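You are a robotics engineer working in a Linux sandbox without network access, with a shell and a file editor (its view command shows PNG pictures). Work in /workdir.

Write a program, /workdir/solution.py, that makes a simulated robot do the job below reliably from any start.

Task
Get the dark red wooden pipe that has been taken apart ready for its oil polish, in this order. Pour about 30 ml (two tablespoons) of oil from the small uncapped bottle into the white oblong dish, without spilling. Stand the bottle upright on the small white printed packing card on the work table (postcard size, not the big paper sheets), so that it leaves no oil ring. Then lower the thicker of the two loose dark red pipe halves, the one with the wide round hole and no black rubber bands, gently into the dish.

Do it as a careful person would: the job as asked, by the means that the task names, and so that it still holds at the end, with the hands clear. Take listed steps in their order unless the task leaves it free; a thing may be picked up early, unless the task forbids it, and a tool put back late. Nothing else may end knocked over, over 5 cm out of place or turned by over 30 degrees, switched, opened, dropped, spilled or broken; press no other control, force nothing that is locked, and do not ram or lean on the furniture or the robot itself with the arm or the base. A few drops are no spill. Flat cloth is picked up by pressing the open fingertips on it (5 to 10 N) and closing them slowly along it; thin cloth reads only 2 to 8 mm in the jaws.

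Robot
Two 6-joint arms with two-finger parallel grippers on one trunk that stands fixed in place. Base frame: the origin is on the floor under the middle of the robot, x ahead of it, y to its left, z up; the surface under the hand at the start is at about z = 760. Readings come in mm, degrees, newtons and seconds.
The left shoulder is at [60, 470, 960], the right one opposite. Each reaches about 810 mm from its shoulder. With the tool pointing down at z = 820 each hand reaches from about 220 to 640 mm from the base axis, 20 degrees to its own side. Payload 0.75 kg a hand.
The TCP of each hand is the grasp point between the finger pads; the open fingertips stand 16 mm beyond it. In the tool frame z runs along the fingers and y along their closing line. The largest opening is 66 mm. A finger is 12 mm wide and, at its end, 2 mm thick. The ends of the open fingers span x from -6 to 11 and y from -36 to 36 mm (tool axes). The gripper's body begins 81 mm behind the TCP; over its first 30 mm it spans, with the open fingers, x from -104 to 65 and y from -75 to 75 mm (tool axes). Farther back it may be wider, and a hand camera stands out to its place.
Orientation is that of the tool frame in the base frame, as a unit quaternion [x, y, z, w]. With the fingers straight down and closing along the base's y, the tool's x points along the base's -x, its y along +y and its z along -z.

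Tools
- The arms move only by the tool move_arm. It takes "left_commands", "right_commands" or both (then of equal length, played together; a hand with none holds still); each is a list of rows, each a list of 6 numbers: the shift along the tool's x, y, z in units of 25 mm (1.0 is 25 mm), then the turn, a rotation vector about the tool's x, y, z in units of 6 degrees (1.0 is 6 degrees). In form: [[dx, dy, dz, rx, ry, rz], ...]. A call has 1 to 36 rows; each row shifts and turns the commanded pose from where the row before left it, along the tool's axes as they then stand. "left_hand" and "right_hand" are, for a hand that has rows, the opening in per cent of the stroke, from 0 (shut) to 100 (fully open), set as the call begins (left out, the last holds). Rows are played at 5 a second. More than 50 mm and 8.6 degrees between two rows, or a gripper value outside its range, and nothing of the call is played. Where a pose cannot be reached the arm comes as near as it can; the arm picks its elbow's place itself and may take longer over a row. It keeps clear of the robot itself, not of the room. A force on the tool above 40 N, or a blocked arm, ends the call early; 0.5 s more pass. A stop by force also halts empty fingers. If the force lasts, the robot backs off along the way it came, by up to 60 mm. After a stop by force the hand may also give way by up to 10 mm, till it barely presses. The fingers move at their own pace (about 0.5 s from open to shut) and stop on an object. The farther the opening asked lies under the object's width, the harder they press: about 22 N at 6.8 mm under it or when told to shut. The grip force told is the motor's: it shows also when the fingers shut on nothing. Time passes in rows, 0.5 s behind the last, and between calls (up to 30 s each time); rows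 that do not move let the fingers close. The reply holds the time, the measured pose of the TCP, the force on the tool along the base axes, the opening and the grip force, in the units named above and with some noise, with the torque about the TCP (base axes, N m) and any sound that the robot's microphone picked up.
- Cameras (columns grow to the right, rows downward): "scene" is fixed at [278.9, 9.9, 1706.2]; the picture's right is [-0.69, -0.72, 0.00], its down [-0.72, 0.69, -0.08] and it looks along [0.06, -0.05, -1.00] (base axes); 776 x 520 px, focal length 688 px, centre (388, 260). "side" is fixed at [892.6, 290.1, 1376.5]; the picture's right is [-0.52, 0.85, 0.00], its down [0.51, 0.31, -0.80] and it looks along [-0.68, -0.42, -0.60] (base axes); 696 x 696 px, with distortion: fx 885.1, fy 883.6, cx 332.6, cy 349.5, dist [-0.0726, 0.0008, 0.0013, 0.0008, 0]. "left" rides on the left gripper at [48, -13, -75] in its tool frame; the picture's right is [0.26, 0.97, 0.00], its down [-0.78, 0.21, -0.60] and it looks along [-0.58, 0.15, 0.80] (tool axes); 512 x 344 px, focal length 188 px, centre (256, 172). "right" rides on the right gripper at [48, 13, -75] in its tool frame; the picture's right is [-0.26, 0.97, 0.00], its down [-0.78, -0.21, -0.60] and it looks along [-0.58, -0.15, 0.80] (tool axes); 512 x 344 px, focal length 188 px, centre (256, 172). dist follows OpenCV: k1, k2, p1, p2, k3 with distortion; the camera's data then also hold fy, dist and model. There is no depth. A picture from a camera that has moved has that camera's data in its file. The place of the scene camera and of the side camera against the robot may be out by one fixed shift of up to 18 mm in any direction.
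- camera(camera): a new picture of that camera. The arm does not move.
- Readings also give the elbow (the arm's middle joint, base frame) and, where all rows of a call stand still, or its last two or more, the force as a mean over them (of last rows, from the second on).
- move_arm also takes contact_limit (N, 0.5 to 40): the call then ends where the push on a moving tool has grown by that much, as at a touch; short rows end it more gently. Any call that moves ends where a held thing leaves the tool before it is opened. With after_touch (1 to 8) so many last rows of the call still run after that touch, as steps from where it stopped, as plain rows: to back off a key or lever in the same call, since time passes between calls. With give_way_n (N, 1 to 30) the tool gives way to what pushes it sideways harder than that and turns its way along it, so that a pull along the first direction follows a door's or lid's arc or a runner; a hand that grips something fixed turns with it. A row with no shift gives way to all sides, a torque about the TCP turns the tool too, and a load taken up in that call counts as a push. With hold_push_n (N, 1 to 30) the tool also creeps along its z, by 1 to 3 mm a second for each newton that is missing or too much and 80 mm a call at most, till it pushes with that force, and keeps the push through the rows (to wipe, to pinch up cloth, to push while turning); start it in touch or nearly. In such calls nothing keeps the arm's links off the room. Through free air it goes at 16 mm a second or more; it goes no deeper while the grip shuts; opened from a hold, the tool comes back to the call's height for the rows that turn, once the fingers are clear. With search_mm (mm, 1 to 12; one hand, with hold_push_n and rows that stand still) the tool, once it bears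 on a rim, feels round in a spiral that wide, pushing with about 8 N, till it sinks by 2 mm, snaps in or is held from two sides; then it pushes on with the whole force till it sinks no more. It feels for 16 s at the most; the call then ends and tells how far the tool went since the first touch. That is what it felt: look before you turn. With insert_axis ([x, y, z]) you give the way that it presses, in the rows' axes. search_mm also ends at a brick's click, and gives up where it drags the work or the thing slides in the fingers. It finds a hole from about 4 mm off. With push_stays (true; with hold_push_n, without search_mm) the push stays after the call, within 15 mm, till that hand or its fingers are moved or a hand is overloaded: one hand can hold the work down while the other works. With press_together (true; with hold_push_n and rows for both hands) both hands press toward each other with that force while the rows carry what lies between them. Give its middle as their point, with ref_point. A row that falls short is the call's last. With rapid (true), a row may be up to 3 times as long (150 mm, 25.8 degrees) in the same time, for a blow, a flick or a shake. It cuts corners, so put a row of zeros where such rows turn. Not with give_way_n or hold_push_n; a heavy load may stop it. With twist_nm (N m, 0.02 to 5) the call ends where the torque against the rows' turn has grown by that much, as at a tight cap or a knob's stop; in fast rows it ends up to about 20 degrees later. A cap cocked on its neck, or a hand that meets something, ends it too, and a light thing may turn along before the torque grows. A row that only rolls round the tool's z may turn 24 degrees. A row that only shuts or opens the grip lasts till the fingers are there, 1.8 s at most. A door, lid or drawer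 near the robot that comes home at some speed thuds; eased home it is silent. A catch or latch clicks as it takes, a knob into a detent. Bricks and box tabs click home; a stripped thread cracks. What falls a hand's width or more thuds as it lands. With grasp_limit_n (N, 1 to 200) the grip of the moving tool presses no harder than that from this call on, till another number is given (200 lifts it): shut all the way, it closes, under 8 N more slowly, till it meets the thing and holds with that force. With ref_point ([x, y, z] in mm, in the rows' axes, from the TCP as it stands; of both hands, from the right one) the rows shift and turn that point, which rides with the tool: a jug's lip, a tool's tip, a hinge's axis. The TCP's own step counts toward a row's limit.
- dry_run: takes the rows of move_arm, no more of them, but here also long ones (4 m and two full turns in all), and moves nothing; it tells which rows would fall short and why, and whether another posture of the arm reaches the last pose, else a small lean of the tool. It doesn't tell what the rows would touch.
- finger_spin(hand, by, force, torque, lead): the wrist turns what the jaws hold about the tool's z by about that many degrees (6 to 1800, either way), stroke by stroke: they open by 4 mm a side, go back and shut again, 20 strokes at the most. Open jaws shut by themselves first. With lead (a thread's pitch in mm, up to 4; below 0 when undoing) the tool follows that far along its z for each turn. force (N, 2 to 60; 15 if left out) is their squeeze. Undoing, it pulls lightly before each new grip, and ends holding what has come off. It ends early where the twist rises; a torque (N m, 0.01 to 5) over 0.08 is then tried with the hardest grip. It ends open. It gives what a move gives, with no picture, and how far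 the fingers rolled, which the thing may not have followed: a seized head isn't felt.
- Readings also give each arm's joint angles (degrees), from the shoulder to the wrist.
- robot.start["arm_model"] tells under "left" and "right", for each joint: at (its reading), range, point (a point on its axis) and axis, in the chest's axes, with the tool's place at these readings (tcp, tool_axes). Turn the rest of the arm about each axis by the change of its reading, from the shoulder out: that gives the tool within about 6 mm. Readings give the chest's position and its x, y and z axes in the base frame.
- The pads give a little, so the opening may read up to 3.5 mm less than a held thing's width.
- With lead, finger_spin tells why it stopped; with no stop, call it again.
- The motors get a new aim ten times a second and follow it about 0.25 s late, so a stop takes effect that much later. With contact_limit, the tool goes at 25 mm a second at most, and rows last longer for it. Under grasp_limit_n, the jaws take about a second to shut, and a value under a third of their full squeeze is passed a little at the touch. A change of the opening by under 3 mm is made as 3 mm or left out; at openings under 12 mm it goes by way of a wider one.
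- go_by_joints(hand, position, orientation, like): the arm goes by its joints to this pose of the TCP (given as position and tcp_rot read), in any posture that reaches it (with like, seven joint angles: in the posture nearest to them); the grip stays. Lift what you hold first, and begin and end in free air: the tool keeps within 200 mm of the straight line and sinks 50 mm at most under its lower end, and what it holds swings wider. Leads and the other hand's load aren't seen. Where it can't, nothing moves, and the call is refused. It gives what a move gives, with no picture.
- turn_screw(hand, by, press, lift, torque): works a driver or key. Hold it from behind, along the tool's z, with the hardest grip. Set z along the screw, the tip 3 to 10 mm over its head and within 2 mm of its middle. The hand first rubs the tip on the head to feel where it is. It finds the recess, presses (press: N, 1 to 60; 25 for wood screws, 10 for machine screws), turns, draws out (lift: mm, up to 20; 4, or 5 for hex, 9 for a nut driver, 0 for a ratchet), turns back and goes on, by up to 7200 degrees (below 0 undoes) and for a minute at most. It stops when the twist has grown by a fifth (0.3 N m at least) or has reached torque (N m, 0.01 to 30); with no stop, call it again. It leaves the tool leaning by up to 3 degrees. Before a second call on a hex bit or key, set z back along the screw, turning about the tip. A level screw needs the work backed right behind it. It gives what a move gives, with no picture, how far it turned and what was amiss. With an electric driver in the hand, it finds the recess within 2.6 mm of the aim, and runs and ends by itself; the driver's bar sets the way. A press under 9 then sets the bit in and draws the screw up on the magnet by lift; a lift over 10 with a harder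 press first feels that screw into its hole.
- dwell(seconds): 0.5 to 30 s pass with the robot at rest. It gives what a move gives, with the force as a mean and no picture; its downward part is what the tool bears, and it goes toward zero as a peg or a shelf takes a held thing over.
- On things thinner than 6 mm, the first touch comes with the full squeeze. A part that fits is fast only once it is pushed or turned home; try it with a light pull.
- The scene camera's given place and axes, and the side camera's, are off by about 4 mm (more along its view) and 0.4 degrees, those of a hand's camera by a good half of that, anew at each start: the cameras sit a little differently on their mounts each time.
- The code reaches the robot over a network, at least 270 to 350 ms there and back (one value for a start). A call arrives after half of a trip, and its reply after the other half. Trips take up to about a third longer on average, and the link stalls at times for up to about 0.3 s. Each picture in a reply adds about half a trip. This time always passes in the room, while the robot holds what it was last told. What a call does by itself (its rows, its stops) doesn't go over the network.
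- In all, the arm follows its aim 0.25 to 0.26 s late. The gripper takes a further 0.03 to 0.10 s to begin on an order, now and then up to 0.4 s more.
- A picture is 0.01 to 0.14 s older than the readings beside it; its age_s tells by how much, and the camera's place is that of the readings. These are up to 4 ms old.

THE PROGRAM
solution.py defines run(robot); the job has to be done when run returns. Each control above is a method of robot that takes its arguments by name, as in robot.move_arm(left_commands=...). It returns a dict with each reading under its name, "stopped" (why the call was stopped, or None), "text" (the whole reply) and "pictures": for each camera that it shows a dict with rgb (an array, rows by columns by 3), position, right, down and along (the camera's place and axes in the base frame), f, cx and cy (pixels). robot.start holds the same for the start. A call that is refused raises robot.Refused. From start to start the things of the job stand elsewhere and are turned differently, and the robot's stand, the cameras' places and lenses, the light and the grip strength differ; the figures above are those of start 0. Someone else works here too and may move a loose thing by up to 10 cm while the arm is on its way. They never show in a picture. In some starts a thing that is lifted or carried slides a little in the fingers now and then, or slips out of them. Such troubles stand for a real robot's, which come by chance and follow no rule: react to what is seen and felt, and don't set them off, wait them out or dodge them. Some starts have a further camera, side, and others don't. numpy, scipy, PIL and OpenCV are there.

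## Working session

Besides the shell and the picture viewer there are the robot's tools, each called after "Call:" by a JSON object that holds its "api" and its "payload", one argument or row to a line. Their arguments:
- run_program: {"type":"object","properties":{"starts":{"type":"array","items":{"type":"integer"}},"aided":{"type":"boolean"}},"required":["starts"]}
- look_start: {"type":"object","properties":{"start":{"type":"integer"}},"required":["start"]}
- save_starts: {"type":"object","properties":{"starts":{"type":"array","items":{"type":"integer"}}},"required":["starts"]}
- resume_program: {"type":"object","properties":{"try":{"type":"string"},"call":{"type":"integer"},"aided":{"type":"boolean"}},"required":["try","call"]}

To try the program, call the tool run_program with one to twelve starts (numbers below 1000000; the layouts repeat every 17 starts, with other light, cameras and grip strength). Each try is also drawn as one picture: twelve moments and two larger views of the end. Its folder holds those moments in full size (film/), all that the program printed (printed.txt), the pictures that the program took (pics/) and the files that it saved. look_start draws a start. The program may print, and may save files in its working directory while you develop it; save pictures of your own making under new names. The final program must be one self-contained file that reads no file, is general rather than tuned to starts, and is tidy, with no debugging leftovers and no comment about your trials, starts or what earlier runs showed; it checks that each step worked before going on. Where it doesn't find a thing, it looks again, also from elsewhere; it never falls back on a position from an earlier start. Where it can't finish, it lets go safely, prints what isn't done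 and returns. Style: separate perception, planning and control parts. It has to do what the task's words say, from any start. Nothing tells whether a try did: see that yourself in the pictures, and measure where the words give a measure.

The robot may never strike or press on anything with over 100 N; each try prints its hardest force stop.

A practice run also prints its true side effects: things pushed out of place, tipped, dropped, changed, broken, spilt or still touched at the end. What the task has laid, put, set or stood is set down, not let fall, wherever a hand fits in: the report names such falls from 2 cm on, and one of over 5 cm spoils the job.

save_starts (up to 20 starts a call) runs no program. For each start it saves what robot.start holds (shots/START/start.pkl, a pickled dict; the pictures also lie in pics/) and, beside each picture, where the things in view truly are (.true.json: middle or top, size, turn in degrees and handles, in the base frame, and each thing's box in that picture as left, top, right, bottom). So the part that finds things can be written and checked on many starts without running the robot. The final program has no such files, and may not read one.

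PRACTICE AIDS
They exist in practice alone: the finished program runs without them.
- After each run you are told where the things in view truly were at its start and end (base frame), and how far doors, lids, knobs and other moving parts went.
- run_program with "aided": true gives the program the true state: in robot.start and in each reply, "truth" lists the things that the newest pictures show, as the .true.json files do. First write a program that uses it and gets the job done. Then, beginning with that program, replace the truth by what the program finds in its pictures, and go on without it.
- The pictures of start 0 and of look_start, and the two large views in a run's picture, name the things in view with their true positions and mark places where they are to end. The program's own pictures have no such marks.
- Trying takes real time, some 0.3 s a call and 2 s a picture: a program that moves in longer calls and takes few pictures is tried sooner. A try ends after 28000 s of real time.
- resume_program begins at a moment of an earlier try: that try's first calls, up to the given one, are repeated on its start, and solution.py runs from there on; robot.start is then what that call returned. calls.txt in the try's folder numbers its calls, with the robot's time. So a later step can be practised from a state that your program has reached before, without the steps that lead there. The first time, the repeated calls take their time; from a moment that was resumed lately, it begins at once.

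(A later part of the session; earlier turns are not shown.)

```bash
cd /workdir; ls runs | tail -15; wc -l src/*.py; grep -v "^oil\|^nudge\|^roll" runs/018_start241/dbg.txt | cut -c1-200 | head -150
```

```text
017_start235
017_start236
017_start237
018_start238
018_start241
018_start242
018_start244
018_start246
018_start247
018_start248
018_start249
018_start250
018_start251
018_start254
018_start256
  184 src/a_base.py
  656 src/b_perception.py
  299 src/c_planning.py
  487 src/d_control.py
 1626 total
follow: 1 l t=3.1 p=[337.8 399.1 298.9] lack=[2.2 0.5 1.1] 0.7d q=[ 14. -13. 105.   1.  89.  -0.] F=[12.3, -4.9, 5.2] w=66.0
follow: 1 r t=6.1 p=[ 338.5 -400.2  297.1] lack=[1.5 0.8 2.9] 1.2d q=[ 14. -13. 105.   1.  89.  -0.] F=[11.8, 4.0, 5.4] w=66.0
discover: bottle scene True
discover: bowl scene True
discover: dish scene True
discover: card scene True
follow: 1 l t=16.9 p=[403.9  38.3 222.3] lack=[-2.7 -0.4  1.5] 0.5d q=[ 51.  39.  46.   0.  90. -30.] F=[-18.0, 22.0, -7.9] w=66.0
observe: #9 left bottle+[ 392.1 -148.8] bowl+[356.2  41.7] dish+[482.8  63.1] card+[ 513.7 -158.4] off=[ 0.4  0.1 -0.2 -1.4  1.9 -0.7] z=760.0
follow: 1 l t=21.6 p=[333.4  95.5 184.4] lack=[-1.  -1.6  2.6] 0.5d q=[ 54.   7. 109.  -0.  34.  30.] F=[9.8, -12.1, 0.4] w=66.0
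observe: #11 left bottle+[ 391.4 -150.1] bowl+[355.4  40.8] dish+[482.   62.4] card+[ 513.  -159.2] off=[ 0.3  0.  -0.3 -1.5  1.9 -0.7] z=760.0
follow: 1 l t=26.0 p=[340.6 398.6 298.2] lack=[-0.6  1.   1.7] 0.9d q=[ 14. -13. 104.   1.  89.  -1.] F=[0.7, -1.2, -9.2] w=66.0
follow: 1 r t=29.2 p=[ 405.4 -115.9  222.6] lack=[0.6 2.2 0.6] 0.5d q=[46. 25. 70.  0. 81. 30.] F=[-12.3, -12.7, -3.1] w=66.0
observe: #14 right bottle+[ 390.9 -147.9] bowl+[354.8  43. ] dish+[481.6  64.5] card+[ 512.4 -157. ] off=[-1.4 -0.1  0.1  3.4  1.6 -2.2] z=759.9
follow: 1 r t=33.7 p=[ 349.  -195.5  182.4] lack=[ 2.6 -0.1  1. ] 0.6d q=[ 43.  -4. 123.   0.  31. -30.] F=[9.8, 8.8, -2.3] w=66.0
observe: #16 right bottle+[ 388.6 -148. ] bowl. dish. card+[ 510.  -157.6] off=[-1.1 -0.1  0.1  3.4  1.5 -2.2] z=760.2
follow: 1 r t=38.1 p=[ 340.1 -399.4  297.1] lack=[-0.1  0.   3. ] 0.8d q=[ 14. -13. 105.   1.  89.  -1.] F=[2.4, 1.2, -7.0] w=66.0
observe: #18 scene bottle+[ 388.6 -148.1] bowl+[353.4  42.7] dish+[480.1  63.7] card+[ 510.  -157.9] z=760.1
observe: #19 scene bottle+[ 388.6 -148.1] bowl+[353.4  42.5] dish+[480.   63.5] card+[ 510.  -158.1] z=760.1
bottle_grip: right pitch 30 gap 31
follow: 1 r t=45.1 p=[ 328.4 -209.4  121.8] lack=[ 0.2  2.4 -1.2] 0.3d q=[ 44.   4. 152.  -0. -36.   0.] F=[2.2, 0.9, 9.3] w=66.0
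observe: #21 scene bottle+[ 388.6 -148.2] bowl+[353.4  42.3] dish+[480.   63.2] card+[ 510.  -158.3] z=760.1
observe: #22 right bottle+[ 388.8 -148.3] bowl+[353.4  42.4] dish. card+[ 510.1 -158.3] off=[-1.3 -0.3  0.2  3.8  1.9 -1.8] z=759.3
follow: 2 r t=49.2 p=[ 358.8 -175.9   85.4] lack=[ 0.9 -0.9 -0.7] 0.2d q=[ 44.  17. 143.  -0. -41.   0.] F=[-4.8, -6.3, 9.4] w=66.0
observe: #24 scene bottle+[ 388.9 -148.4] bowl+[353.4  42.2] dish+[480.   63.1] card+[ 510.1 -158.4] z=759.2
observe: #25 right bottle+[ 389.1 -147.5] bowl+[353.7  43.2] dish. card. off=[-1.3 -0.  -0.2  3.5  1.9 -1.5] z=759.5
follow: 2 r t=52.8 p=[ 383.1 -152.    59.1] lack=[ 0.4 -1.  -0.7] 0.4d q=[ 44.  26. 135.  -0. -41.   0.] F=[-4.7, -7.0, 8.6] w=66.0
observe: #27 scene bottle+[ 389.1 -147.6] bowl+[353.7  43.1] dish+[480.3  63.9] card+[ 510.3 -157.6] z=759.5
observe: #28 right bottle+[ 389.6 -147. ] bowl+[354.3  43.7] dish. card. off=[-1.1  0.3 -0.4  3.9  1.9 -0.9] z=759.5
grip: right 0 w=43.6 g=32.9
follow: #31 bottle True slide=[-0.3  0.9  0.2] [ 0.1 -0.6 -0.8]
observe: #31 right bowl+[354.2  43.6] dish. card. off=[-1.2  0.3 -0.4  3.8  1.7 -1. ] z=759.5
follow: 2 r t=61.6 p=[ 389.6 -144.1  100.2] lack=[1.9 0.1 0.3] 0.2d q=[ 45.  19. 134.  -0. -32.  -0.] F=[6.5, 7.1, -11.3] w=40.4
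follow: #33 bottle False slide=[-0.3  0.9  0. ] [ 0.1 -0.6 -0.8] [1.7s]
observe: #33 right bowl+[353.7  43.6] dish. card+[ 510.2 -157.2] off=[-1.3  0.2 -0.5  3.4  1.9 -1.5] z=759.4
follow: 1 r t=65.5 p=[ 389.6 -145.8   98.7] lack=[1.8 0.8 1.3] 0.2d q=[ 45.  18. 134.   0. -31.   0.] F=[7.3, 5.2, -14.1] w=40.4
follow: #35 bottle False slide=[-0.4  0.9  0.3] [ 0.1 -0.6 -0.8] [1.8s]
observe: #35 right bowl+[353.5  43.6] dish. card+[ 509.9 -157.2] off=[-1.3  0.1 -0.4  3.4  2.  -1.5] z=759.4
follow: #37 bottle True slide=[28.7  1.  13.4] [ -0.2 -10.7  -0.3]
observe: #37 right bowl+[353.1  43.5] dish. card+[ 509.6 -157.4] off=[-1.3  0.  -0.4  3.3  2.  -1.5] z=759.4
grip: right 66.0 w=66.0 g=0.0
follow: 4 r t=89.4 p=[ 341.8 -198.5  153.6] lack=[-0.7  0.1  0.3] 0.1d q=[ 44.  -5. 140.  -3.  -2.   2.] F=[8.7, 8.6, -8.1] w=66.0
follow: 1 r t=93.6 p=[ 339.  -398.   297.9] lack=[ 1.  -1.5  1.5] 0.7d q=[ 14. -13. 105.   1.  88.  -1.] F=[2.0, 1.5, -7.1] w=66.0
observe: #45 scene bowl+[352.8  42.2] dish+[479.4  62.7] card+[ 509.2 -158.7] bottle+[ 391.7 -141.2] z=759.4
observe: #46 scene bowl+[352.9  42.1] dish+[479.4  62.7] card+[ 509.2 -158.8] bottle+[ 391.7 -141.2] z=759.4
bottle_grip: right pitch 30 gap 31
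follow: 1 r t=100.7 p=[ 334.  -200.8  122.2] lack=[-1.9  0.4 -2.2] 0.5d q=[ 44.   5. 150.  -0. -35.   0.] F=[2.1, 0.6, 8.7] w=66.0
observe: #48 scene bowl+[352.9  42. ] dish+[479.4  62.6] card+[ 509.2 -158.8] bottle+[ 391.7 -141.2] z=759.4
observe: #49 right bowl+[352.9  42.3] dish. card+[ 509.2 -158.6] bottle+[ 391.9 -141.1] off=[-1.3 -0.2 -0.   3.7  1.9 -1.7] z=759.2
follow: 2 r t=104.8 p=[ 361.8 -167.9   85.3] lack=[ 1.2 -1.8 -0.6] 0.3d q=[ 45.  18. 142.   0. -40.   0.] F=[-4.7, -7.1, 7.8] w=66.0
observe: #51 scene bowl+[352.9  42.2] dish+[479.5  62.7] card+[ 509.2 -158.7] bottle+[ 391.9 -141.1] z=759.1
observe: #52 right bowl+[353.   42.5] dish. card. bottle+[ 391.9 -140.9] off=[-1.4 -0.  -0.2  3.4  1.9 -1.5] z=759.3
follow: 2 r t=108.5 p=[ 386.5 -144.3   60. ] lack=[-0.1 -2.1 -1.7] 0.4d q=[ 45.  26. 134.  -0. -40.   0.] F=[-5.6, -5.7, 8.8] w=66.0
observe: #54 scene bowl+[353.   42.4] dish+[479.6  62.9] card+[ 509.3 -158.5] bottle+[ 391.9 -140.9] z=759.2
observe: #55 right bowl+[353.2  42.6] dish. card. bottle+[ 392.  -140.7] off=[-1.3  0.1 -0.4  3.3  1.9 -1.5] z=759.3
grip: right 0 w=43.8 g=33.0
follow: #58 bottle True slide=[-0.3  2.1 -0.2] [ 0.1 -0.3 -0.5]
observe: #58 right bowl+[353.3  42.6] dish. card. off=[-1.3  0.1 -0.2  3.4  1.8 -1.2] z=759.2
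follow: 2 r t=117.4 p=[ 390.6 -137.2   99.9] lack=[ 2.3 -1.6  0.2] 0.5d q=[ 45.  19. 133.   1. -31.  -0.] F=[7.1, 5.5, -12.6] w=43.0
follow: #60 bottle False slide=[-0.3  2.1 -0.2] [ 0.1 -0.3 -0.5] [1.5s]
observe: #60 right bowl+[353.2  42.6] dish. card+[ 509.5 -158.3] off=[-1.3  0.1 -0.3  3.3  1.9 -1.4] z=759.1
follow: 1 r t=121.1 p=[ 391.9 -138.7  100.6] lack=[ 3.  -0.9 -0.1] 0.4d q=[ 45.  19. 133.   0. -31.  -0.] F=[2.9, 2.2, -10.8] w=43.0
follow: #62 bottle True slide=[21.7 -0.2 18.6] [  1.4 -14.4  -2.9]
observe: #62 right bowl+[353.1  42.6] dish. card+[ 509.4 -158.3] off=[-1.3  0.  -0.3  3.3  1.9 -1.4] z=759.2
follow: #64 bottle True slide=[21.5 -0.4 18.4] [  1.8 -14.4  -2.8]
observe: #64 right bowl+[353.1  42.8] dish. card+[ 509.4 -158.2] off=[-1.3  0.2 -0.4  3.4  2.  -1.6] z=759.3
grip: right 66.0 w=66.0 g=0.1
follow: 4 r t=155.5 p=[ 349.8 -197.4  161.6] lack=[-3.2  5.   5.5] 3.6d q=[ 44.  -5. 137. -12.   3.  14.] F=[10.5, 8.7, -4.7] w=66.0
follow: 1 r t=159.5 p=[ 341.2 -394.9  298. ] lack=[-1.2 -4.5  1.3] 0.9d q=[ 14. -13. 104.   1.  89.  -0.] F=[2.0, 1.9, -7.7] w=66.0
observe: #75 scene bowl+[354.3  43.7] dish+[480.9  64.2] card+[ 510.5 -157.2] bottle+[ 388.3 -145.2] z=759.2
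observe: #76 scene bowl+[354.3  43.7] dish+[480.9  64.2] card+[ 510.5 -157.3] bottle+[ 388.3 -145.3] z=759.2
bottle_grip: right pitch 30 gap 31
follow: 1 r t=166.6 p=[ 329.9 -203.3  121.3] lack=[-1.4 -1.  -1.5] 0.2d q=[ 45.   4. 151.   0. -35.  -0.] F=[0.6, 2.5, 8.7] w=66.0
observe: #78 scene bowl+[354.3  43.7] dish+[480.9  64.1] card+[ 510.5 -157.3] bottle+[ 388.3 -145.3] z=759.2
observe: #79 right bowl+[354.3  43.8] dish. card+[ 510.6 -157.2] bottle+[ 388.4 -145.3] off=[-1.3  0.2 -0.4  3.7  1.8 -1.7] z=759.0
follow: 2 r t=170.8 p=[ 360.2 -171.1   86.1] lack=[-0.7 -2.8 -1.5] 0.5d q=[ 45.  18. 142.  -0. -39.   1.] F=[-6.0, -6.4, 8.4] w=66.0
observe: #81 scene bowl+[354.3  43.7] dish+[480.9  64.2] card+[ 510.6 -157.2] bottle+[ 388.4 -145.3] z=759.0
observe: #82 right bowl+[354.3  43.9] dish. card. bottle+[ 388.4 -145.2] off=[-1.3  0.3 -0.5  3.4  1.8 -1.4] z=759.0
follow: 2 r t=174.5 p=[ 383.6 -148.5   59.2] lack=[-0.7 -2.2 -1.1] 0.5d q=[ 45.  26. 135.  -0. -41.   1.] F=[-5.4, -5.9, 8.3] w=66.0
observe: #84 scene bowl+[354.3  43.8] dish+[480.9  64.3] card+[ 510.6 -157.1] bottle+[ 388.4 -145.2] z=759.0
observe: #85 right bowl+[354.4  43.9] dish. card. bottle+[ 388.5 -145.1] off=[-1.3  0.4 -0.7  3.3  1.8 -1.5] z=759.1
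grip: right 0 w=43.6 g=32.7
follow: #88 bottle True slide=[-0.2  0.9 -0.3] [ 0.  -0.1 -0.1]
observe: #88 right bowl+[354.5  44. ] dish. card. off=[-1.3  0.4 -0.6  3.4  1.8 -1.4] z=759.0
follow: 2 r t=183.5 p=[ 389.5 -141.6   98.6] lack=[ 0.7 -2.   1. ] 0.5d q=[ 45.  19. 134.   1. -32.  -0.] F=[7.1, 6.3, -13.3] w=43.8
follow: #90 bottle True slide=[17.5 -0.5 16. ] [ 1.  -6.8 -2.1]
observe: #90 right bowl+[354.4  44. ] dish. card+[ 510.7 -157. ] off=[-1.3  0.3 -0.6  3.3  1.9 -1.4] z=759.1
follow: 1 r t=187.7 p=[ 387.  -142.9  122. ] lack=[ 1.5 -1.9  1.5] 0.5d q=[ 45.  12. 131.   0. -16.   2.] F=[0.7, 1.0, -12.2] w=43.8
follow: #92 bottle True slide=[17.6 -0.6 15.7] [ 0.9 -6.8 -2.1]
observe: #92 right bowl+[354.4  43.9] dish. card+[ 510.7 -157. ] off=[-1.3  0.4 -0.6  3.4  1.8 -1.6] z=759.0
follow: #94 bottle True slide=[17.7 -0.7 15.7] [ 0.9 -6.6 -2.1]
observe: #94 right bowl+[354.4  44. ] dish. card+[ 510.7 -156.9] off=[-1.3  0.4 -0.6  3.4  1.8 -1.6] z=759.1
grip: right 66.0 w=65.8 g=0.1
follow: 4 r t=207.3 p=[ 332.4 -199.5  151. ] lack=[ 1.1 -3.1  0.7] 0.4d q=[ 44.  -4. 146.  -8. -16.   9.] F=[8.3, 9.4, -9.4] w=65.8
follow: 1 r t=211.9 p=[ 341.2 -397.9  296.9] lack=[-1.2 -1.5  2.2] 0.8d q=[ 14. -13. 105.   1.  88.  -1.] F=[1.0, 1.6, -8.5] w=65.8
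observe: #105 scene bowl+[355.3  44.3] dish+[481.9  64.7] card+[ 511.5 -156.8] bottle+[ 384.3 -144.5] z=759.0
observe: #106 scene bowl+[355.3  44.3] dish+[481.9  64.6] card+[ 511.5 -156.8] bottle+[ 384.3 -144.5] z=759.0
bottle_grip: right pitch 30 gap 31
follow: 1 r t=219.0 p=[ 325.3 -203.8  119.5] lack=[-0.3 -0.2  0.1] 0.5d q=[ 45.   4. 152.   1. -35.  -0.] F=[2.0, 1.0, 6.9] w=65.8
observe: #108 scene bowl+[355.3  44.2] dish+[481.9  64.6] card+[ 511.5 -156.8] bottle+[ 384.3 -144.5] z=759.0
observe: #109 right bowl+[355.3  44.3] dish. card+[ 511.5 -156.7] bottle+[ 384.4 -144.5] off=[-1.3  0.4 -0.6  3.7  1.8 -1.7] z=758.9
follow: 2 r t=223.2 p=[ 355.7 -171.9   86.3] lack=[-0.1 -1.5 -1.8] 0.5d q=[ 45.  17. 143.  -0. -39.   0.] F=[-5.5, -5.9, 8.6] w=65.8
observe: #111 scene bowl+[355.3  44.3] dish+[481.9  64.7] card+[ 511.5 -156.7] bottle+[ 384.4 -144.5] z=758.9
observe: #112 right bowl+[355.3  44.4] dish. card. bottle+[ 384.4 -144.5] off=[-1.3  0.5 -0.7  3.4  1.8 -1.5] z=758.9
follow: 2 r t=227.1 p=[ 379.3 -148.6   60.5] lack=[-0.4 -1.4 -2.6] 0.5d q=[ 45.  26. 135.  -0. -41.   0.] F=[-5.3, -5.1, 9.1] w=65.8
observe: #114 scene bowl+[355.3  44.3] dish+[481.9  64.7] card+[ 511.5 -156.7] bottle+[ 384.4 -144.5] z=758.9
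observe: #115 right bowl+[355.3  44.4] dish. card. bottle+[ 384.4 -144.4] off=[-1.4  0.5 -0.9  3.2  1.8 -1.5] z=758.9
grip: right 0 w=43.6 g=33.3
follow: #118 bottle True slide=[-0.1  0.9  0.3] [ 0.  -0.1 -0.1]
observe: #118 right bowl+[355.4  44.4] dish. card. off=[-1.3  0.6 -0.8  3.3  1.7 -1.5] z=758.9
follow: 2 r t=236.5 p=[ 384.5 -140.9   97.5] lack=[ 2.4 -0.6  0.8] 0.6d q=[ 45.  19. 134.  -0. -32.   0.] F=[6.6, 9.4, -11.1] w=43.6
follow: #120 bottle True slide=[14.8 -1.1 14.3] [ 0.1 -2.8 -1.3]
observe: #120 right bowl+[355.4  44.4] dish. card+[ 511.6 -156.6] off=[-1.3  0.5 -0.8  3.3  1.8 -1.5] z=759.0
follow: 1 r t=240.3 p=[ 382.6 -142.3  118.2] lack=[ 1.1 -1.6  0.5] 0.5d q=[ 45.  14. 133.  -1. -24.   2.] F=[-1.7, 1.0, -13.2] w=43.6
follow: #122 bottle True slide=[14.5 -1.  14.5] [ 0.1 -2.9 -1.3]
observe: #122 right bowl+[355.4  44.4] dish. card+[ 511.6 -156.6] off=[-1.3  0.5 -0.8  3.4  1.8 -1.5] z=759.0
follow: #124 bottle True slide=[14.5 -1.  14.5] [ 0.1 -2.9 -1.3]
observe: #124 right bowl+[355.4  44.5] dish. card+[ 511.6 -156.5] off=[-1.4  0.5 -0.8  3.3  1.8 -1.5] z=759.0
grip: right 66.0 w=65.7 g=0.1
follow: 4 r t=259.1 p=[ 323.3 -201.5  143.8] lack=[ 1.1 -1.3 -1.5] 0.6d q=[ 45.  -2. 150.  -0. -27.   1.] F=[7.3, 9.3, -11.4] w=65.7
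follow: 1 r t=264.0 p=[ 340.4 -395.6  296.8] lack=[-0.4 -3.8  2.2] 0.9d q=[ 14. -13. 105.   1.  88.  -0.] F=[1.6, 1.3, -7.1] w=65.7
observe: #134 scene bowl+[356.3  44.7] dish+[482.8  65. ] card+[ 512.4 -156.4] bottle+[ 380.4 -143.8] z=759.0
observe: #135 scene bowl+[356.3  44.7] dish+[482.8  65. ] card+[ 512.4 -156.4] bottle+[ 380.4 -143.8] z=759.0
bottle_grip: right pitch 30 gap 31
follow: 1 r t=271.5 p=[ 322.1 -204.2  121.3] lack=[-0.6  0.5 -1.9] 0.2d q=[ 45.   4. 152.   0. -36.  -0.] F=[2.0, 2.1, 8.3] w=65.7
observe: #137 scene bowl+[356.3  44.6] dish+[482.8  64.9] card+[ 512.4 -156.5] bottle+[ 380.4 -143.8] z=758.9
observe: #138 right bowl+[356.3  44.7] dish. card+[ 512.4 -156.4] bottle+[ 380.5 -143.8] off=[-1.4  0.5 -0.7  3.6  1.8 -1.7] z=758.9
follow: 2 r t=275.9 p=[ 352.4 -170.9   85.6] lack=[-0.5 -2.  -1.3] 0.3d q=[ 46.  17. 143.   0. -41.   0.] F=[-4.7, -6.0, 9.1] w=65.7
observe: #140 scene bowl+[356.3  44.7] dish+[482.9  65. ] card+[ 512.4 -156.4] bottle+[ 380.5 -143.8] z=758.8
observe: #141 right bowl+[356.4  44.8] dish. card. bottle+[ 380.5 -143.8] off=[-1.4  0.7 -0.9  3.4  1.8 -1.5] z=758.9
follow: 2 r t=279.8 p=[ 375.6 -147.    59. ] lack=[-0.6 -2.4 -1.2] 0.2d q=[ 46.  26. 136.   0. -42.   0.] F=[-5.2, -7.1, 8.8] w=65.7
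observe: #143 scene bowl+[356.4  44.8] dish+[482.9  65. ] card+[ 512.5 -156.4] bottle+[ 380.5 -143.8] z=758.9
observe: #144 right bowl+[356.4  44.8] dish. card. bottle+[ 380.5 -143.8] off=[-1.4  0.7 -1.1  3.2  1.8 -1.4] z=758.9
grip: right 0 w=43.6 g=33.2
follow: #147 bottle True slide=[ 0.3  0.8 -0.4] [ 0.  -0.1 -0. ]
observe: #147 right bowl+[356.4  44.9] dish. card. off=[-1.4  0.7 -1.   3.3  1.7 -1.4] z=758.9
follow: 2 r t=288.8 p=[ 381.1 -141.7   99.4] lack=[0.5 0.  0.1] 0.3d q=[ 46.  18. 135.  -0. -33.   0.] F=[6.6, 7.5, -14.0] w=43.6
follow: #149 bottle True slide=[-0.7 -0.1  3.3] [ 0.3 -3.9 -0.8]
observe: #149 right bowl+[356.4  44.9] dish. card+[ 512.6 -156.2] off=[-1.4  0.6 -0.9  3.2  1.8 -1.4] z=758.9
pour: [13.  8.  4.] side 1 pitch 18 h 106 [1.8s]
watch: [348.2 208.1 893. ]
follow: 1 l t=297.2 p=[348.3 207.9 132.9] lack=[-0.1  0.2  0.1] 0.4d q=[ 42.  -1. 143.   1. -13. -46.] F=[2.1, -1.8, 8.4] w=66.0
observe: #151 left bowl+[356.4  45. ] dish+[482.9  65.3] card. off=[-0.1 -0.4  0.7 -1.3  1.4 -1.6] z=758.8
observe: #152 scene dish+[482.9  65.3] z=758.8
follow: 1 r t=305.4 p=[474.   78.3 108. ] lack=[ 0. -0.  3.] 0.5d q=[53. 46. 72. -4.  6.  6.] F=[-9.9, -18.0, 2.4] w=43.6
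follow: #155 bottle True slide=[-0.5 -0.   3.1] [ 0.2 -3.9 -0.7]
observe: #155 right bowl. dish. card. off=[-1.4  0.6 -0.9  3.3  1.8 -1.5] z=758.8
observe: #156 scene bowl. dish+[482.9  65.2] card+[ 512.5 -156.2] z=758.8
follow: #157 bottle True slide=[-0.5  0.   3.1] [ 0.3 -3.9 -0.7]
observe: #157 right bowl. dishX card. off=[-1.4  0.6 -0.9  3.3  1.8 -1.5] z=758.8
follow: 5 r t=315.8 p=[442.9 137.4  94.5] lack=[ 1.1 -0.   4.3] 1.1d q=[ 58.  55.  69.  -1. -15.  79.] F=[-9.1, -16.1, 6.1] w=43.6
```

```bash
cd /workdir; cat src/d_control.py
```

```text
# ======================================================================================
# Control
# ======================================================================================

WIDTHS = {"bottle": (39.0, 50.0), "bowl": (20.0, 38.0)}      # what the jaws may read on each thing
BRISK, CAREFUL, SLOW = 32.0, 14.0, 4.0     # mm a row
SLIDE_LIMITS = {"bottle": 15.0, "bowl": 9.0}
OIL_PER_TILT = 5.0 / DEG                   # ml that leave the nearly level bottle as it tilts on
ATTEMPTS = 8


class Arms:
    """Plays paths as rows, and makes up for the joints' errors, sag and friction."""

    def __init__(self, robot, world):
        self.robot, self.world, self.chains = robot, world, world.chains
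        self.command, self.aim, self.lead = {}, {}, {}
        for hand in HANDS:
            self._restart(hand, np.zeros(6))

    def _restart(self, hand, lead):
        self.aim[hand], self.lead[hand] = self.chains[hand].read(self.world.reading), lead
        self.command[hand] = self.aim[hand] + lead

    @staticmethod
    def _friction(q, way):
        """How far each joint rests behind its command, after moving this way; most when the shoulder lifts."""
        forward = np.array([0, 0.6, 0.4, 0, 0, 0]) * DEG
        back = np.array([0, 0.9 * DEG + 0.019 * q[1], 0.3 * DEG, 0, 0, 0])
        return np.where(way > 0, forward, -back)

    def _rows(self, hand, commands, pace):
        chain, rows, q = self.chains[hand], [], self.command[hand]
        for goal in commands:
            span = chain.pose(q).to(chain.pose(goal))
            turning = max(np.linalg.norm(span[3:]), np.abs(goal - q).max()) / DEG
            count = int(max(np.linalg.norm(span[:3]), 5 * turning) / pace) + 1
            poses = [chain.pose(between) for between in np.linspace(q, goal, count + 1)]
            for before, after in zip(poses, poses[1:]):
                step = before.inverse() @ after
                rows.append([*map(float, step.p / 25), *map(float, rotvec(step.R) / (6 * DEG))])
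            q = goal
        return rows

    def _call(self, hand, rows, **options):
        """Plays the rows, and tells whether the arm could take them all."""
        reply = self.world.reading = self.robot.move_arm(**{hand + "_commands": rows}, **options)
        short = "out of reach" in reply["text"]
        if reply["stopped"] or short:
            self._restart(hand, np.zeros(6) if reply["stopped"] else self.lead[hand])
        load = self.world.load(hand)
        if load and not self.holds(hand, load):
            self.world.forget(load)
            raise Setback(f"the {load} slipped out of the fingers")
        if reply["stopped"]:
            raise Setback(f"the {hand} arm was stopped: {reply['stopped']}")
        return not short

    def _play(self, hand, aims, pace):
        commands = []
        for aim in aims:
            way = aim - self.aim[hand]
            self.lead[hand] = np.where(np.abs(way) > 0.2 * DEG, self._friction(aim, way), self.lead[hand])
            commands.append(aim + self.lead[hand])
            self.aim[hand] = aim
        rows = self._rows(hand, commands, pace) + [[0.0] * 6]
        self.world.stir(hand, 0.2 if len(rows) > 6 else 0.7)
        self.command[hand] = commands[-1]
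        return all(self._call(hand, rows[first:first + 36]) for first in range(0, len(rows), 36))

    def follow(self, hand, way, pace):
        """Goes through these true joint angles; where the arm falls short, it goes on from there."""
        for _ in range(4):
            if self._play(hand, [q - self.world.joint_errors(hand) for q in way], pace):
                return
            way = way[np.linalg.norm(way - self.world.joints(hand), axis=1).argmin():]
        raise Setback(f"the {hand} arm cannot follow its path")

    def nudge(self, hand, tool, pace=CAREFUL):
        """Moves the command on by what the tool lacks of this nearby pose."""
        step = self.chains[hand].step(self.world.joints(hand), self.world.tool(hand).to(tool), 30.0)
        self._play(hand, [self.aim[hand] + step], pace)

    def roll(self, hand, angle):
        """Rolls the tool by its last joint alone, and gives the rotation that was read."""
        before = read_pose(self.world.reading, hand)
        self._play(hand, [self.aim[hand] + [0, 0, 0, 0, 0, angle]], CAREFUL)
        return before.to(read_pose(self.world.reading, hand))[3:]

    def settle(self, hand, tool, within):
        for _ in range(5):
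            error = self.world.tool(hand).to(tool)
            if np.linalg.norm(error[:3]) < within and np.linalg.norm(error[3:]) < within * DEG:
                return
            self.nudge(hand, tool)

    def grip(self, hand, opening):
        self._call(hand, [[0.0] * 6] * 5, **{hand + "_hand": 100 * opening / FULL_OPENING})

    def holds(self, hand, name):
        return WIDTHS[name][0] < self.world.opening(hand) < WIDTHS[name][1]

    def wait(self, seconds):
        self.world.reading = self.robot.dwell(seconds=float(seconds))


class Job:
    """The steps of the job, each with its checks."""

    def __init__(self, robot):
        self.robot = robot
        self.world = World(robot.start, {hand: Chain(robot.start, hand) for hand in HANDS})
        self.planner = Planner(self.world)
        self.arms = Arms(robot, self.world)
        self.pictures = {camera: Picture(camera, robot.start["pictures"][camera]) for camera in HANDS + ("scene",)}
        self.floor = None
        self.dish_yaw = None
        self.taken_from = {}
        self.doubted = {}          # of each thing, the place at which it was last missed
        self.load_in_sight = False
        self.source = None         # where the oil lands, in the dish's frame
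        self.oil = 0.0
        self.tipped = False
        self.pouring_tilt = FIRST_TILT
        self.undone = ["pour the oil", "stand the bottle on the card", "lower the pipe bowl into the dish"]

    # ---- moving

    def pace(self, hand):
        return CAREFUL if self.world.load(hand) else BRISK

    def go(self, hand, tool):
        self.arms.follow(hand, self.planner.route(hand, self.planner.reach(hand, tool)), self.pace(hand))

    def glide(self, hand, tool, pace=CAREFUL):
        """Moves the tool along a straight line."""
        now = self.world.tool(hand)
        span = now.to(tool)
        shares = np.linspace(0, 1, int(np.linalg.norm(span[:3]) / 35) + 2)[1:]
        self.arms.follow(hand, [self.planner.reach(hand, Pose(now.p + s * span[:3], turn(s * span[3:]) @ now.R))
                                for s in shares], pace)

    def back_off(self, hand):
        """Draws an empty hand straight back from whatever is between its fingers."""
        tool = self.world.tool(hand)
        for distance in (STANDOFF, STANDOFF / 2):
            if tool.p[2] < self.world.table + 140 and self.world.chains[hand].solve(backed_off(tool, distance)) is not None:
                return self.glide(hand, backed_off(tool, distance))

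    def rest(self, hand):
        goal = self.planner.rest(hand)
        if np.linalg.norm(self.world.tool(hand).p - goal.p) > 50:
            if not self.world.load(hand):
                self.back_off(hand)
            self.go(hand, goal)

    # ---- looking

    def picture(self, camera):
        self.pictures[camera] = Picture(camera, self.robot.camera(camera=camera)["pictures"][camera])
        return self.pictures[camera]

    def look(self, camera):
        """Takes a picture, and gives the verdicts on the camera's own load and on the things that stand about."""
        picture, load = self.picture(camera), camera in HANDS and self.world.load(camera)
        verdicts = {load: self.world.follow(picture, load)} if load else {}
        return {**verdicts, **self.world.observe(picture, list(self.world.floors))}

    def witness(self, hand, name):
        """The verdict of the free hand, which goes to look at the thing if need be, and comes back."""
        if self.look(hand)[name]:
            return True
        before, view = self.world.tool(hand), self.planner.witness(hand, name, self.pictures[hand])
        if view is None:
            return None
        self.go(hand, view)
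        verdict = self.look(hand)[name]
        self.go(hand, before)
        return verdict

    def confirm(self, name, hand):
        """Checks that the thing a hand has come to is still in its place, and has it sought anew if that is in doubt.

        The scene camera judges best. Where a doubt has come to nothing before, any camera may
        clear the thing, and it may also stay hidden.
        """
        place = self.world.pose(name).p
        wary = np.linalg.norm(place - self.doubted.get(name, 0)) > 5
        verdicts = {self.look("scene")[name]}
        if not (wary and False in verdicts):
            verdicts.add(self.look(hand)[name])
            if True not in verdicts:
                verdicts.add(self.witness(OTHER[hand], name))
        if True not in verdicts and (wary or False in verdicts):
            self.doubted[name] = place
            self.world.forget(name)
            raise Setback(f"the {name} is not seen where it was")

    def viewpoints(self):
        """Pictures to search: from above, then with the arms out of the way, then from the free hands."""
        yield self.picture("scene")
        for hand in sorted(HANDS, key=lambda hand: bool(self.world.load(hand))):
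            if np.linalg.norm(self.world.tool(hand).p - self.planner.rest(hand).p) > 50:
                self.rest(hand)
                yield self.picture("scene")
        for hand in HANDS:
            if not self.world.load(hand):
                for tool in self.planner.search_views(hand):
                    self.go(hand, tool)
                    yield self.picture(hand)
                self.rest(hand)

    def locate(self, name):
        """Finds a thing whose place is unknown or has changed."""
        self.world.forget(name)
        if not any(self.world.discover(picture, name, self.dish_yaw) for picture in self.viewpoints()):
            raise Failure(f"the {name} is nowhere to be seen standing on the table")
        if name == "dish":
            self.dish_yaw = bearing(self.world.pose(name).R[:, 0])

    def refresh(self):
        """Checks all things from above, and finds those that are missing or were moved."""
        picture = self.picture("scene")
        verdicts = self.world.observe(picture, list(self.world.floors))
        for name in SHAPES:
            if name not in self.world.held and verdicts.get(name, False) is False:
                self.locate(name)

    def survey(self):
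        """Finds the things, and learns each arm's errors from views of them."""
        for hand in HANDS:
            self.rest(hand)
        self.refresh()
        for hand in HANDS:
            near = min(HULLS, key=lambda name: np.linalg.norm(self.world.pose(name).p - self.world.chains[hand].shoulder))
            target, good = np.mean([self.world.pose(name).p for name in ("dish", "card", near, near)], 0), 0
            for tool in self.planner.views(hand, target):
                self.go(hand, tool)
                good += sum(map(bool, self.look(hand).values())) >= 2
                if good == 2:
                    break
            self.rest(hand)
            if not good:
                raise Setback(f"the {hand} hand's camera does not show the things where they should be")
        self.refresh()
        self.floor = DishFloor(self.world, self.pictures["scene"])
        self.floor.note_dry(self.pictures["scene"])

    # ---- taking and setting down

    def pick(self, name, grip):
        world, hand = self.world, grip.hand
        self.rest(OTHER[hand])
        if abs(world.opening(hand) - FULL_OPENING) > 3:
            self.arms.grip(hand, FULL_OPENING)
        self.go(hand, backed_off(world.pose(name) @ grip.tool, STANDOFF))
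        for distance in (STANDOFF / 2, 12, None):
            self.confirm(name, hand)
            if distance:
                self.glide(hand, backed_off(world.pose(name) @ grip.tool, distance))
            if distance == STANDOFF / 2 and grip.opening < FULL_OPENING:
                self.arms.grip(hand, grip.opening)
        self.arms.settle(hand, world.pose(name) @ grip.tool, 2.0)
        self.taken_from[name] = world.pose(name)
        self.arms.grip(hand, 0)
        if not self.arms.holds(hand, name):
            self.arms.grip(hand, grip.opening)
            world.forget(name)
            raise Setback(f"the fingers did not close on the {name}")
        world.take(name, hand)
        self.load_in_sight = self.look(hand)[name]
        lifted = world.tool(hand).shifted(CARRY_HEIGHT * UP)
        self.glide(hand, lifted)
        self.arms.settle(hand, lifted, 6.0)
        self.check_hold(name)

    def sits_well(self, name):
        """Whether a held thing still lies in the fingers much as it was taken."""
        before, self.load_in_sight = self.load_in_sight, self.look(self.world.held[name][0])[name]
        return self.world.slid(name) < SLIDE_LIMITS[name] and (self.load_in_sight or not before)

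    def put_back(self, name):
        """Sets a held thing down where it was taken; a bottle that may be oily goes on the card."""
        on_card = name == "bottle" and self.tipped and self.world.knows("card")
        place = self.planner.bottle_place() if on_card else self.taken_from[name]
        self.go(self.world.held[name][0], self.planner.holding(name, place, CARRY_HEIGHT))
        self.set_down(name, place)

    def check_hold(self, name):
        if not self.sits_well(name):
            self.put_back(name)
            raise Setback(f"the {name} slid in the fingers")

    def set_down(self, name, place):
        """Lowers the held thing in short steps till it bears on what is under it, and lets go."""
        world, hand = self.world, self.world.held[name][0]
        self.look(hand)
        self.arms.nudge(hand, self.planner.holding(name, place, 18))
        in_sight = self.look(hand)[name]
        stalls = 0
        while True:
            height = world.pose(name).p[2] - place.p[2]
            if stalls >= (2 if height < 5 else 5):
                break
            if height < -15:
                raise Setback(f"the {name} finds nothing to stand on")
            self.arms.nudge(hand, self.planner.holding(name, place, height - np.clip(height - 7, 2.5, 8)), SLOW)
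            stalls = stalls + 1 if height - (world.pose(name).p[2] - place.p[2]) < 0.8 else 0
        if in_sight and height > 12:
            self.glide(hand, self.planner.holding(name, place, CARRY_HEIGHT))
            raise Setback(f"something is in the way of the {name}")
        world.release(name, place.p[2] - world.table)
        self.arms.grip(hand, FULL_OPENING if name == "bottle" else BOWL_OPENING)
        self.rest(hand)

    # ---- the steps

    def take_bottle(self):
        if "bottle" not in self.world.held:
            self.refresh()
            self.pick("bottle", self.planner.bottle_grip())
        return self.world.held["bottle"][0]

    def gauge(self, cameras):
        """The least and the most oil that the dish may hold; a Setback if the dish is gone."""
        pictures = [self.picture(camera) for camera in cameras]
        verdicts = (self.world.observe(picture, ["dish"], learn=False)["dish"] for picture in pictures)
        if next((verdict for verdict in verdicts if verdict is not None), True) is False:
            self.world.forget("dish")
            raise Setback("the dish is no longer where it was")
        return self.floor.oil(pictures, self.source)

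    def settled_oil(self, cameras):
        """Holds still while the stream dies down, unless there is enough oil before that."""
        for _ in range(3):
            self.arms.wait(1.5)
            least, most = self.gauge(cameras)
            if least > OIL_WANTED:
                break
        return least, most

    def start_stream(self, hand, pour, cameras):
        """Tilts the bottle step by step till the puddle grows."""
        least, most = self.gauge(cameras)
        if not self.tipped:
            for camera in cameras:
                self.floor.note_dry(self.pictures[camera])
            self.tipped, least = True, 0.0
        self.oil = np.clip(self.oil, least, most)
        enough, step = least + 1.0, (1.0 if self.oil > 10 else 2.0) * DEG
        while least < enough:
            if self.oil > OIL_WANTED - 4:
                return
            if self.pouring_tilt > LAST_TILT:
                raise Failure("no more oil comes out of the bottle")
            self.pouring_tilt += step
            self.arms.nudge(hand, self.planner.pouring(pour, self.pouring_tilt))
            least, most = self.gauge(cameras)
        self.oil = least
        self.oil = np.clip(least + 4, *self.settled_oil(cameras))

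    def dose(self, hand, cameras):
        """Tilts on by as much as the lacking oil calls for. The tilt tells what to expect, the puddle what came."""
        while self.oil < OIL_WANTED - 2:
            hinge = unit(np.cross(UP, self.world.pose("bottle").R[:, 2]))
            lacking = OIL_WANTED - 1 - self.oil
            portion = lacking if lacking < 10 else min(12, lacking - 6)
            tilted = hinge @ self.arms.roll(hand, portion / OIL_PER_TILT / (hinge @ self.world.tool(hand).R[:, 2]))
            self.pouring_tilt += tilted
            if self.pouring_tilt > LAST_TILT:
                raise Failure(f"the bottle gave only about {self.oil:.0f} ml")
            before, expected = self.oil, max(0.5, tilted * OIL_PER_TILT)
            self.oil += expected
            came = np.clip(self.oil, *self.settled_oil(cameras)) - before
            self.oil = before + np.clip(came, 0.6 * expected, 1.4 * expected + 1)

    def tilt_through(self, hand, pour, tilts, pace):
        self.arms.follow(hand, [self.planner.reach(hand, self.planner.pouring(pour, tilt)) for tilt in tilts], pace)

    def pour_oil(self):
        world, planner, hand = self.world, self.planner, self.take_bottle()
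        watcher = OTHER[hand]
        pour = planner.pour(self.floor, self.pictures["scene"], self.source if self.tipped else None)
        self.source, cameras = pour.spot, ["scene"]
        view = planner.watch(watcher, self.floor, pour, self.pictures["scene"], self.pictures[watcher])
        if view is not None:
            self.go(watcher, view)
            cameras.append(watcher)
            self.look(watcher)
        self.gauge(cameras)
        self.go(hand, planner.pouring(pour, 0))
        self.check_hold("bottle")
        self.confirm("dish", hand)
        self.pouring_tilt = max(FIRST_TILT, self.pouring_tilt - 5 * DEG)
        try:
            self.tilt_through(hand, pour, np.linspace(0, FIRST_TILT, 6)[1:], CAREFUL)
            self.look(hand)
            self.arms.settle(hand, planner.pouring(pour, FIRST_TILT), 4.0)
            self.start_stream(hand, pour, cameras)
            self.dose(hand, cameras)
        finally:
            if "bottle" in world.held:
                self.tilt_through(hand, pour._replace(height=pour.height + 10), np.linspace(FIRST_TILT, 0, 4), 2 * CAREFUL)
                self.arms.wait(2)
                self.look(hand)
                self.go(hand, planner.holding("bottle", planner.bottle_place(), CARRY_HEIGHT))
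        self.gauge(cameras)
        self.rest(watcher)
        print(f"The dish holds about {self.oil:.0f} ml of oil.")

    def bottle_on_card(self):
        return self.world.within("bottle", "card", np.subtract(CARD_HALF, BOTTLE_RADIUS))

    def stand_bottle(self):
        world, hand = self.world, self.take_bottle()
        self.go(hand, self.planner.holding("bottle", self.planner.bottle_place(), CARRY_HEIGHT))
        self.confirm("card", hand)
        self.set_down("bottle", self.planner.bottle_place())
        self.refresh()
        if not self.bottle_on_card():
            raise Setback("the bottle does not stand wholly on the card")

    def lower_bowl(self):
        world = self.world
        if "bowl" not in world.held:
            self.refresh()
            self.pick("bowl", self.planner.bowl_grip(self.floor))
        hand = world.held["bowl"][0]
        choice = self.planner.bowl_place(Grip(hand, world.in_hand("bowl").inverse(), BOWL_OPENING), self.floor)
        if choice is None:
            raise Failure("there is no room for the pipe bowl in the dish")
        self.go(hand, self.planner.holding("bowl", world.pose("dish") @ choice[1], CARRY_HEIGHT))
        self.confirm("dish", hand)
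        self.set_down("bowl", world.pose("dish") @ choice[1])
        self.refresh()
        if not world.within("bowl", "dish", DISH_FLOOR_HALF):
            raise Setback("the pipe bowl is not in the dish")

    def attempt(self, step):
        for remaining in reversed(range(ATTEMPTS)):
            try:
                return step()
            except Setback as setback:
                if not remaining:
                    raise
                print(f"Trying again, as {setback}.")
                self.recover()

    def recover(self):
        """Clears the empty hands away and brings the picture of the table up to date."""
        for hand in HANDS:
            if not self.world.load(hand):
                if self.world.opening(hand) < BOWL_OPENING - 5:
                    self.arms.grip(hand, BOWL_OPENING)
                self.rest(hand)
        self.refresh()

    def do(self):
        self.attempt(self.survey)
        for step in (self.pour_oil, self.stand_bottle, self.lower_bowl):
            self.attempt(step)
            self.undone.pop(0)
        if not self.bottle_on_card():
            self.undone.append("stand the bottle on the card again")
            self.attempt(self.stand_bottle)

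    def leave_safely(self):
        """Puts back what a hand still holds, and clears the hands away."""
        for name in list(self.world.held):
            self.put_back(name)
        for hand in HANDS:
            self.rest(hand)


def run(robot):
    job = Job(robot)
    try:
        job.do()
        print("The job is done.")
    except (Failure, robot.Refused) as failure:
        print(f"Stopped, as {failure}. Not done: {'; '.join(job.undone)}.")
        try:
            job.leave_safely()
        except (Failure, robot.Refused) as trouble:
            print(f"The hands could not be cleared away, as {trouble}.")
```

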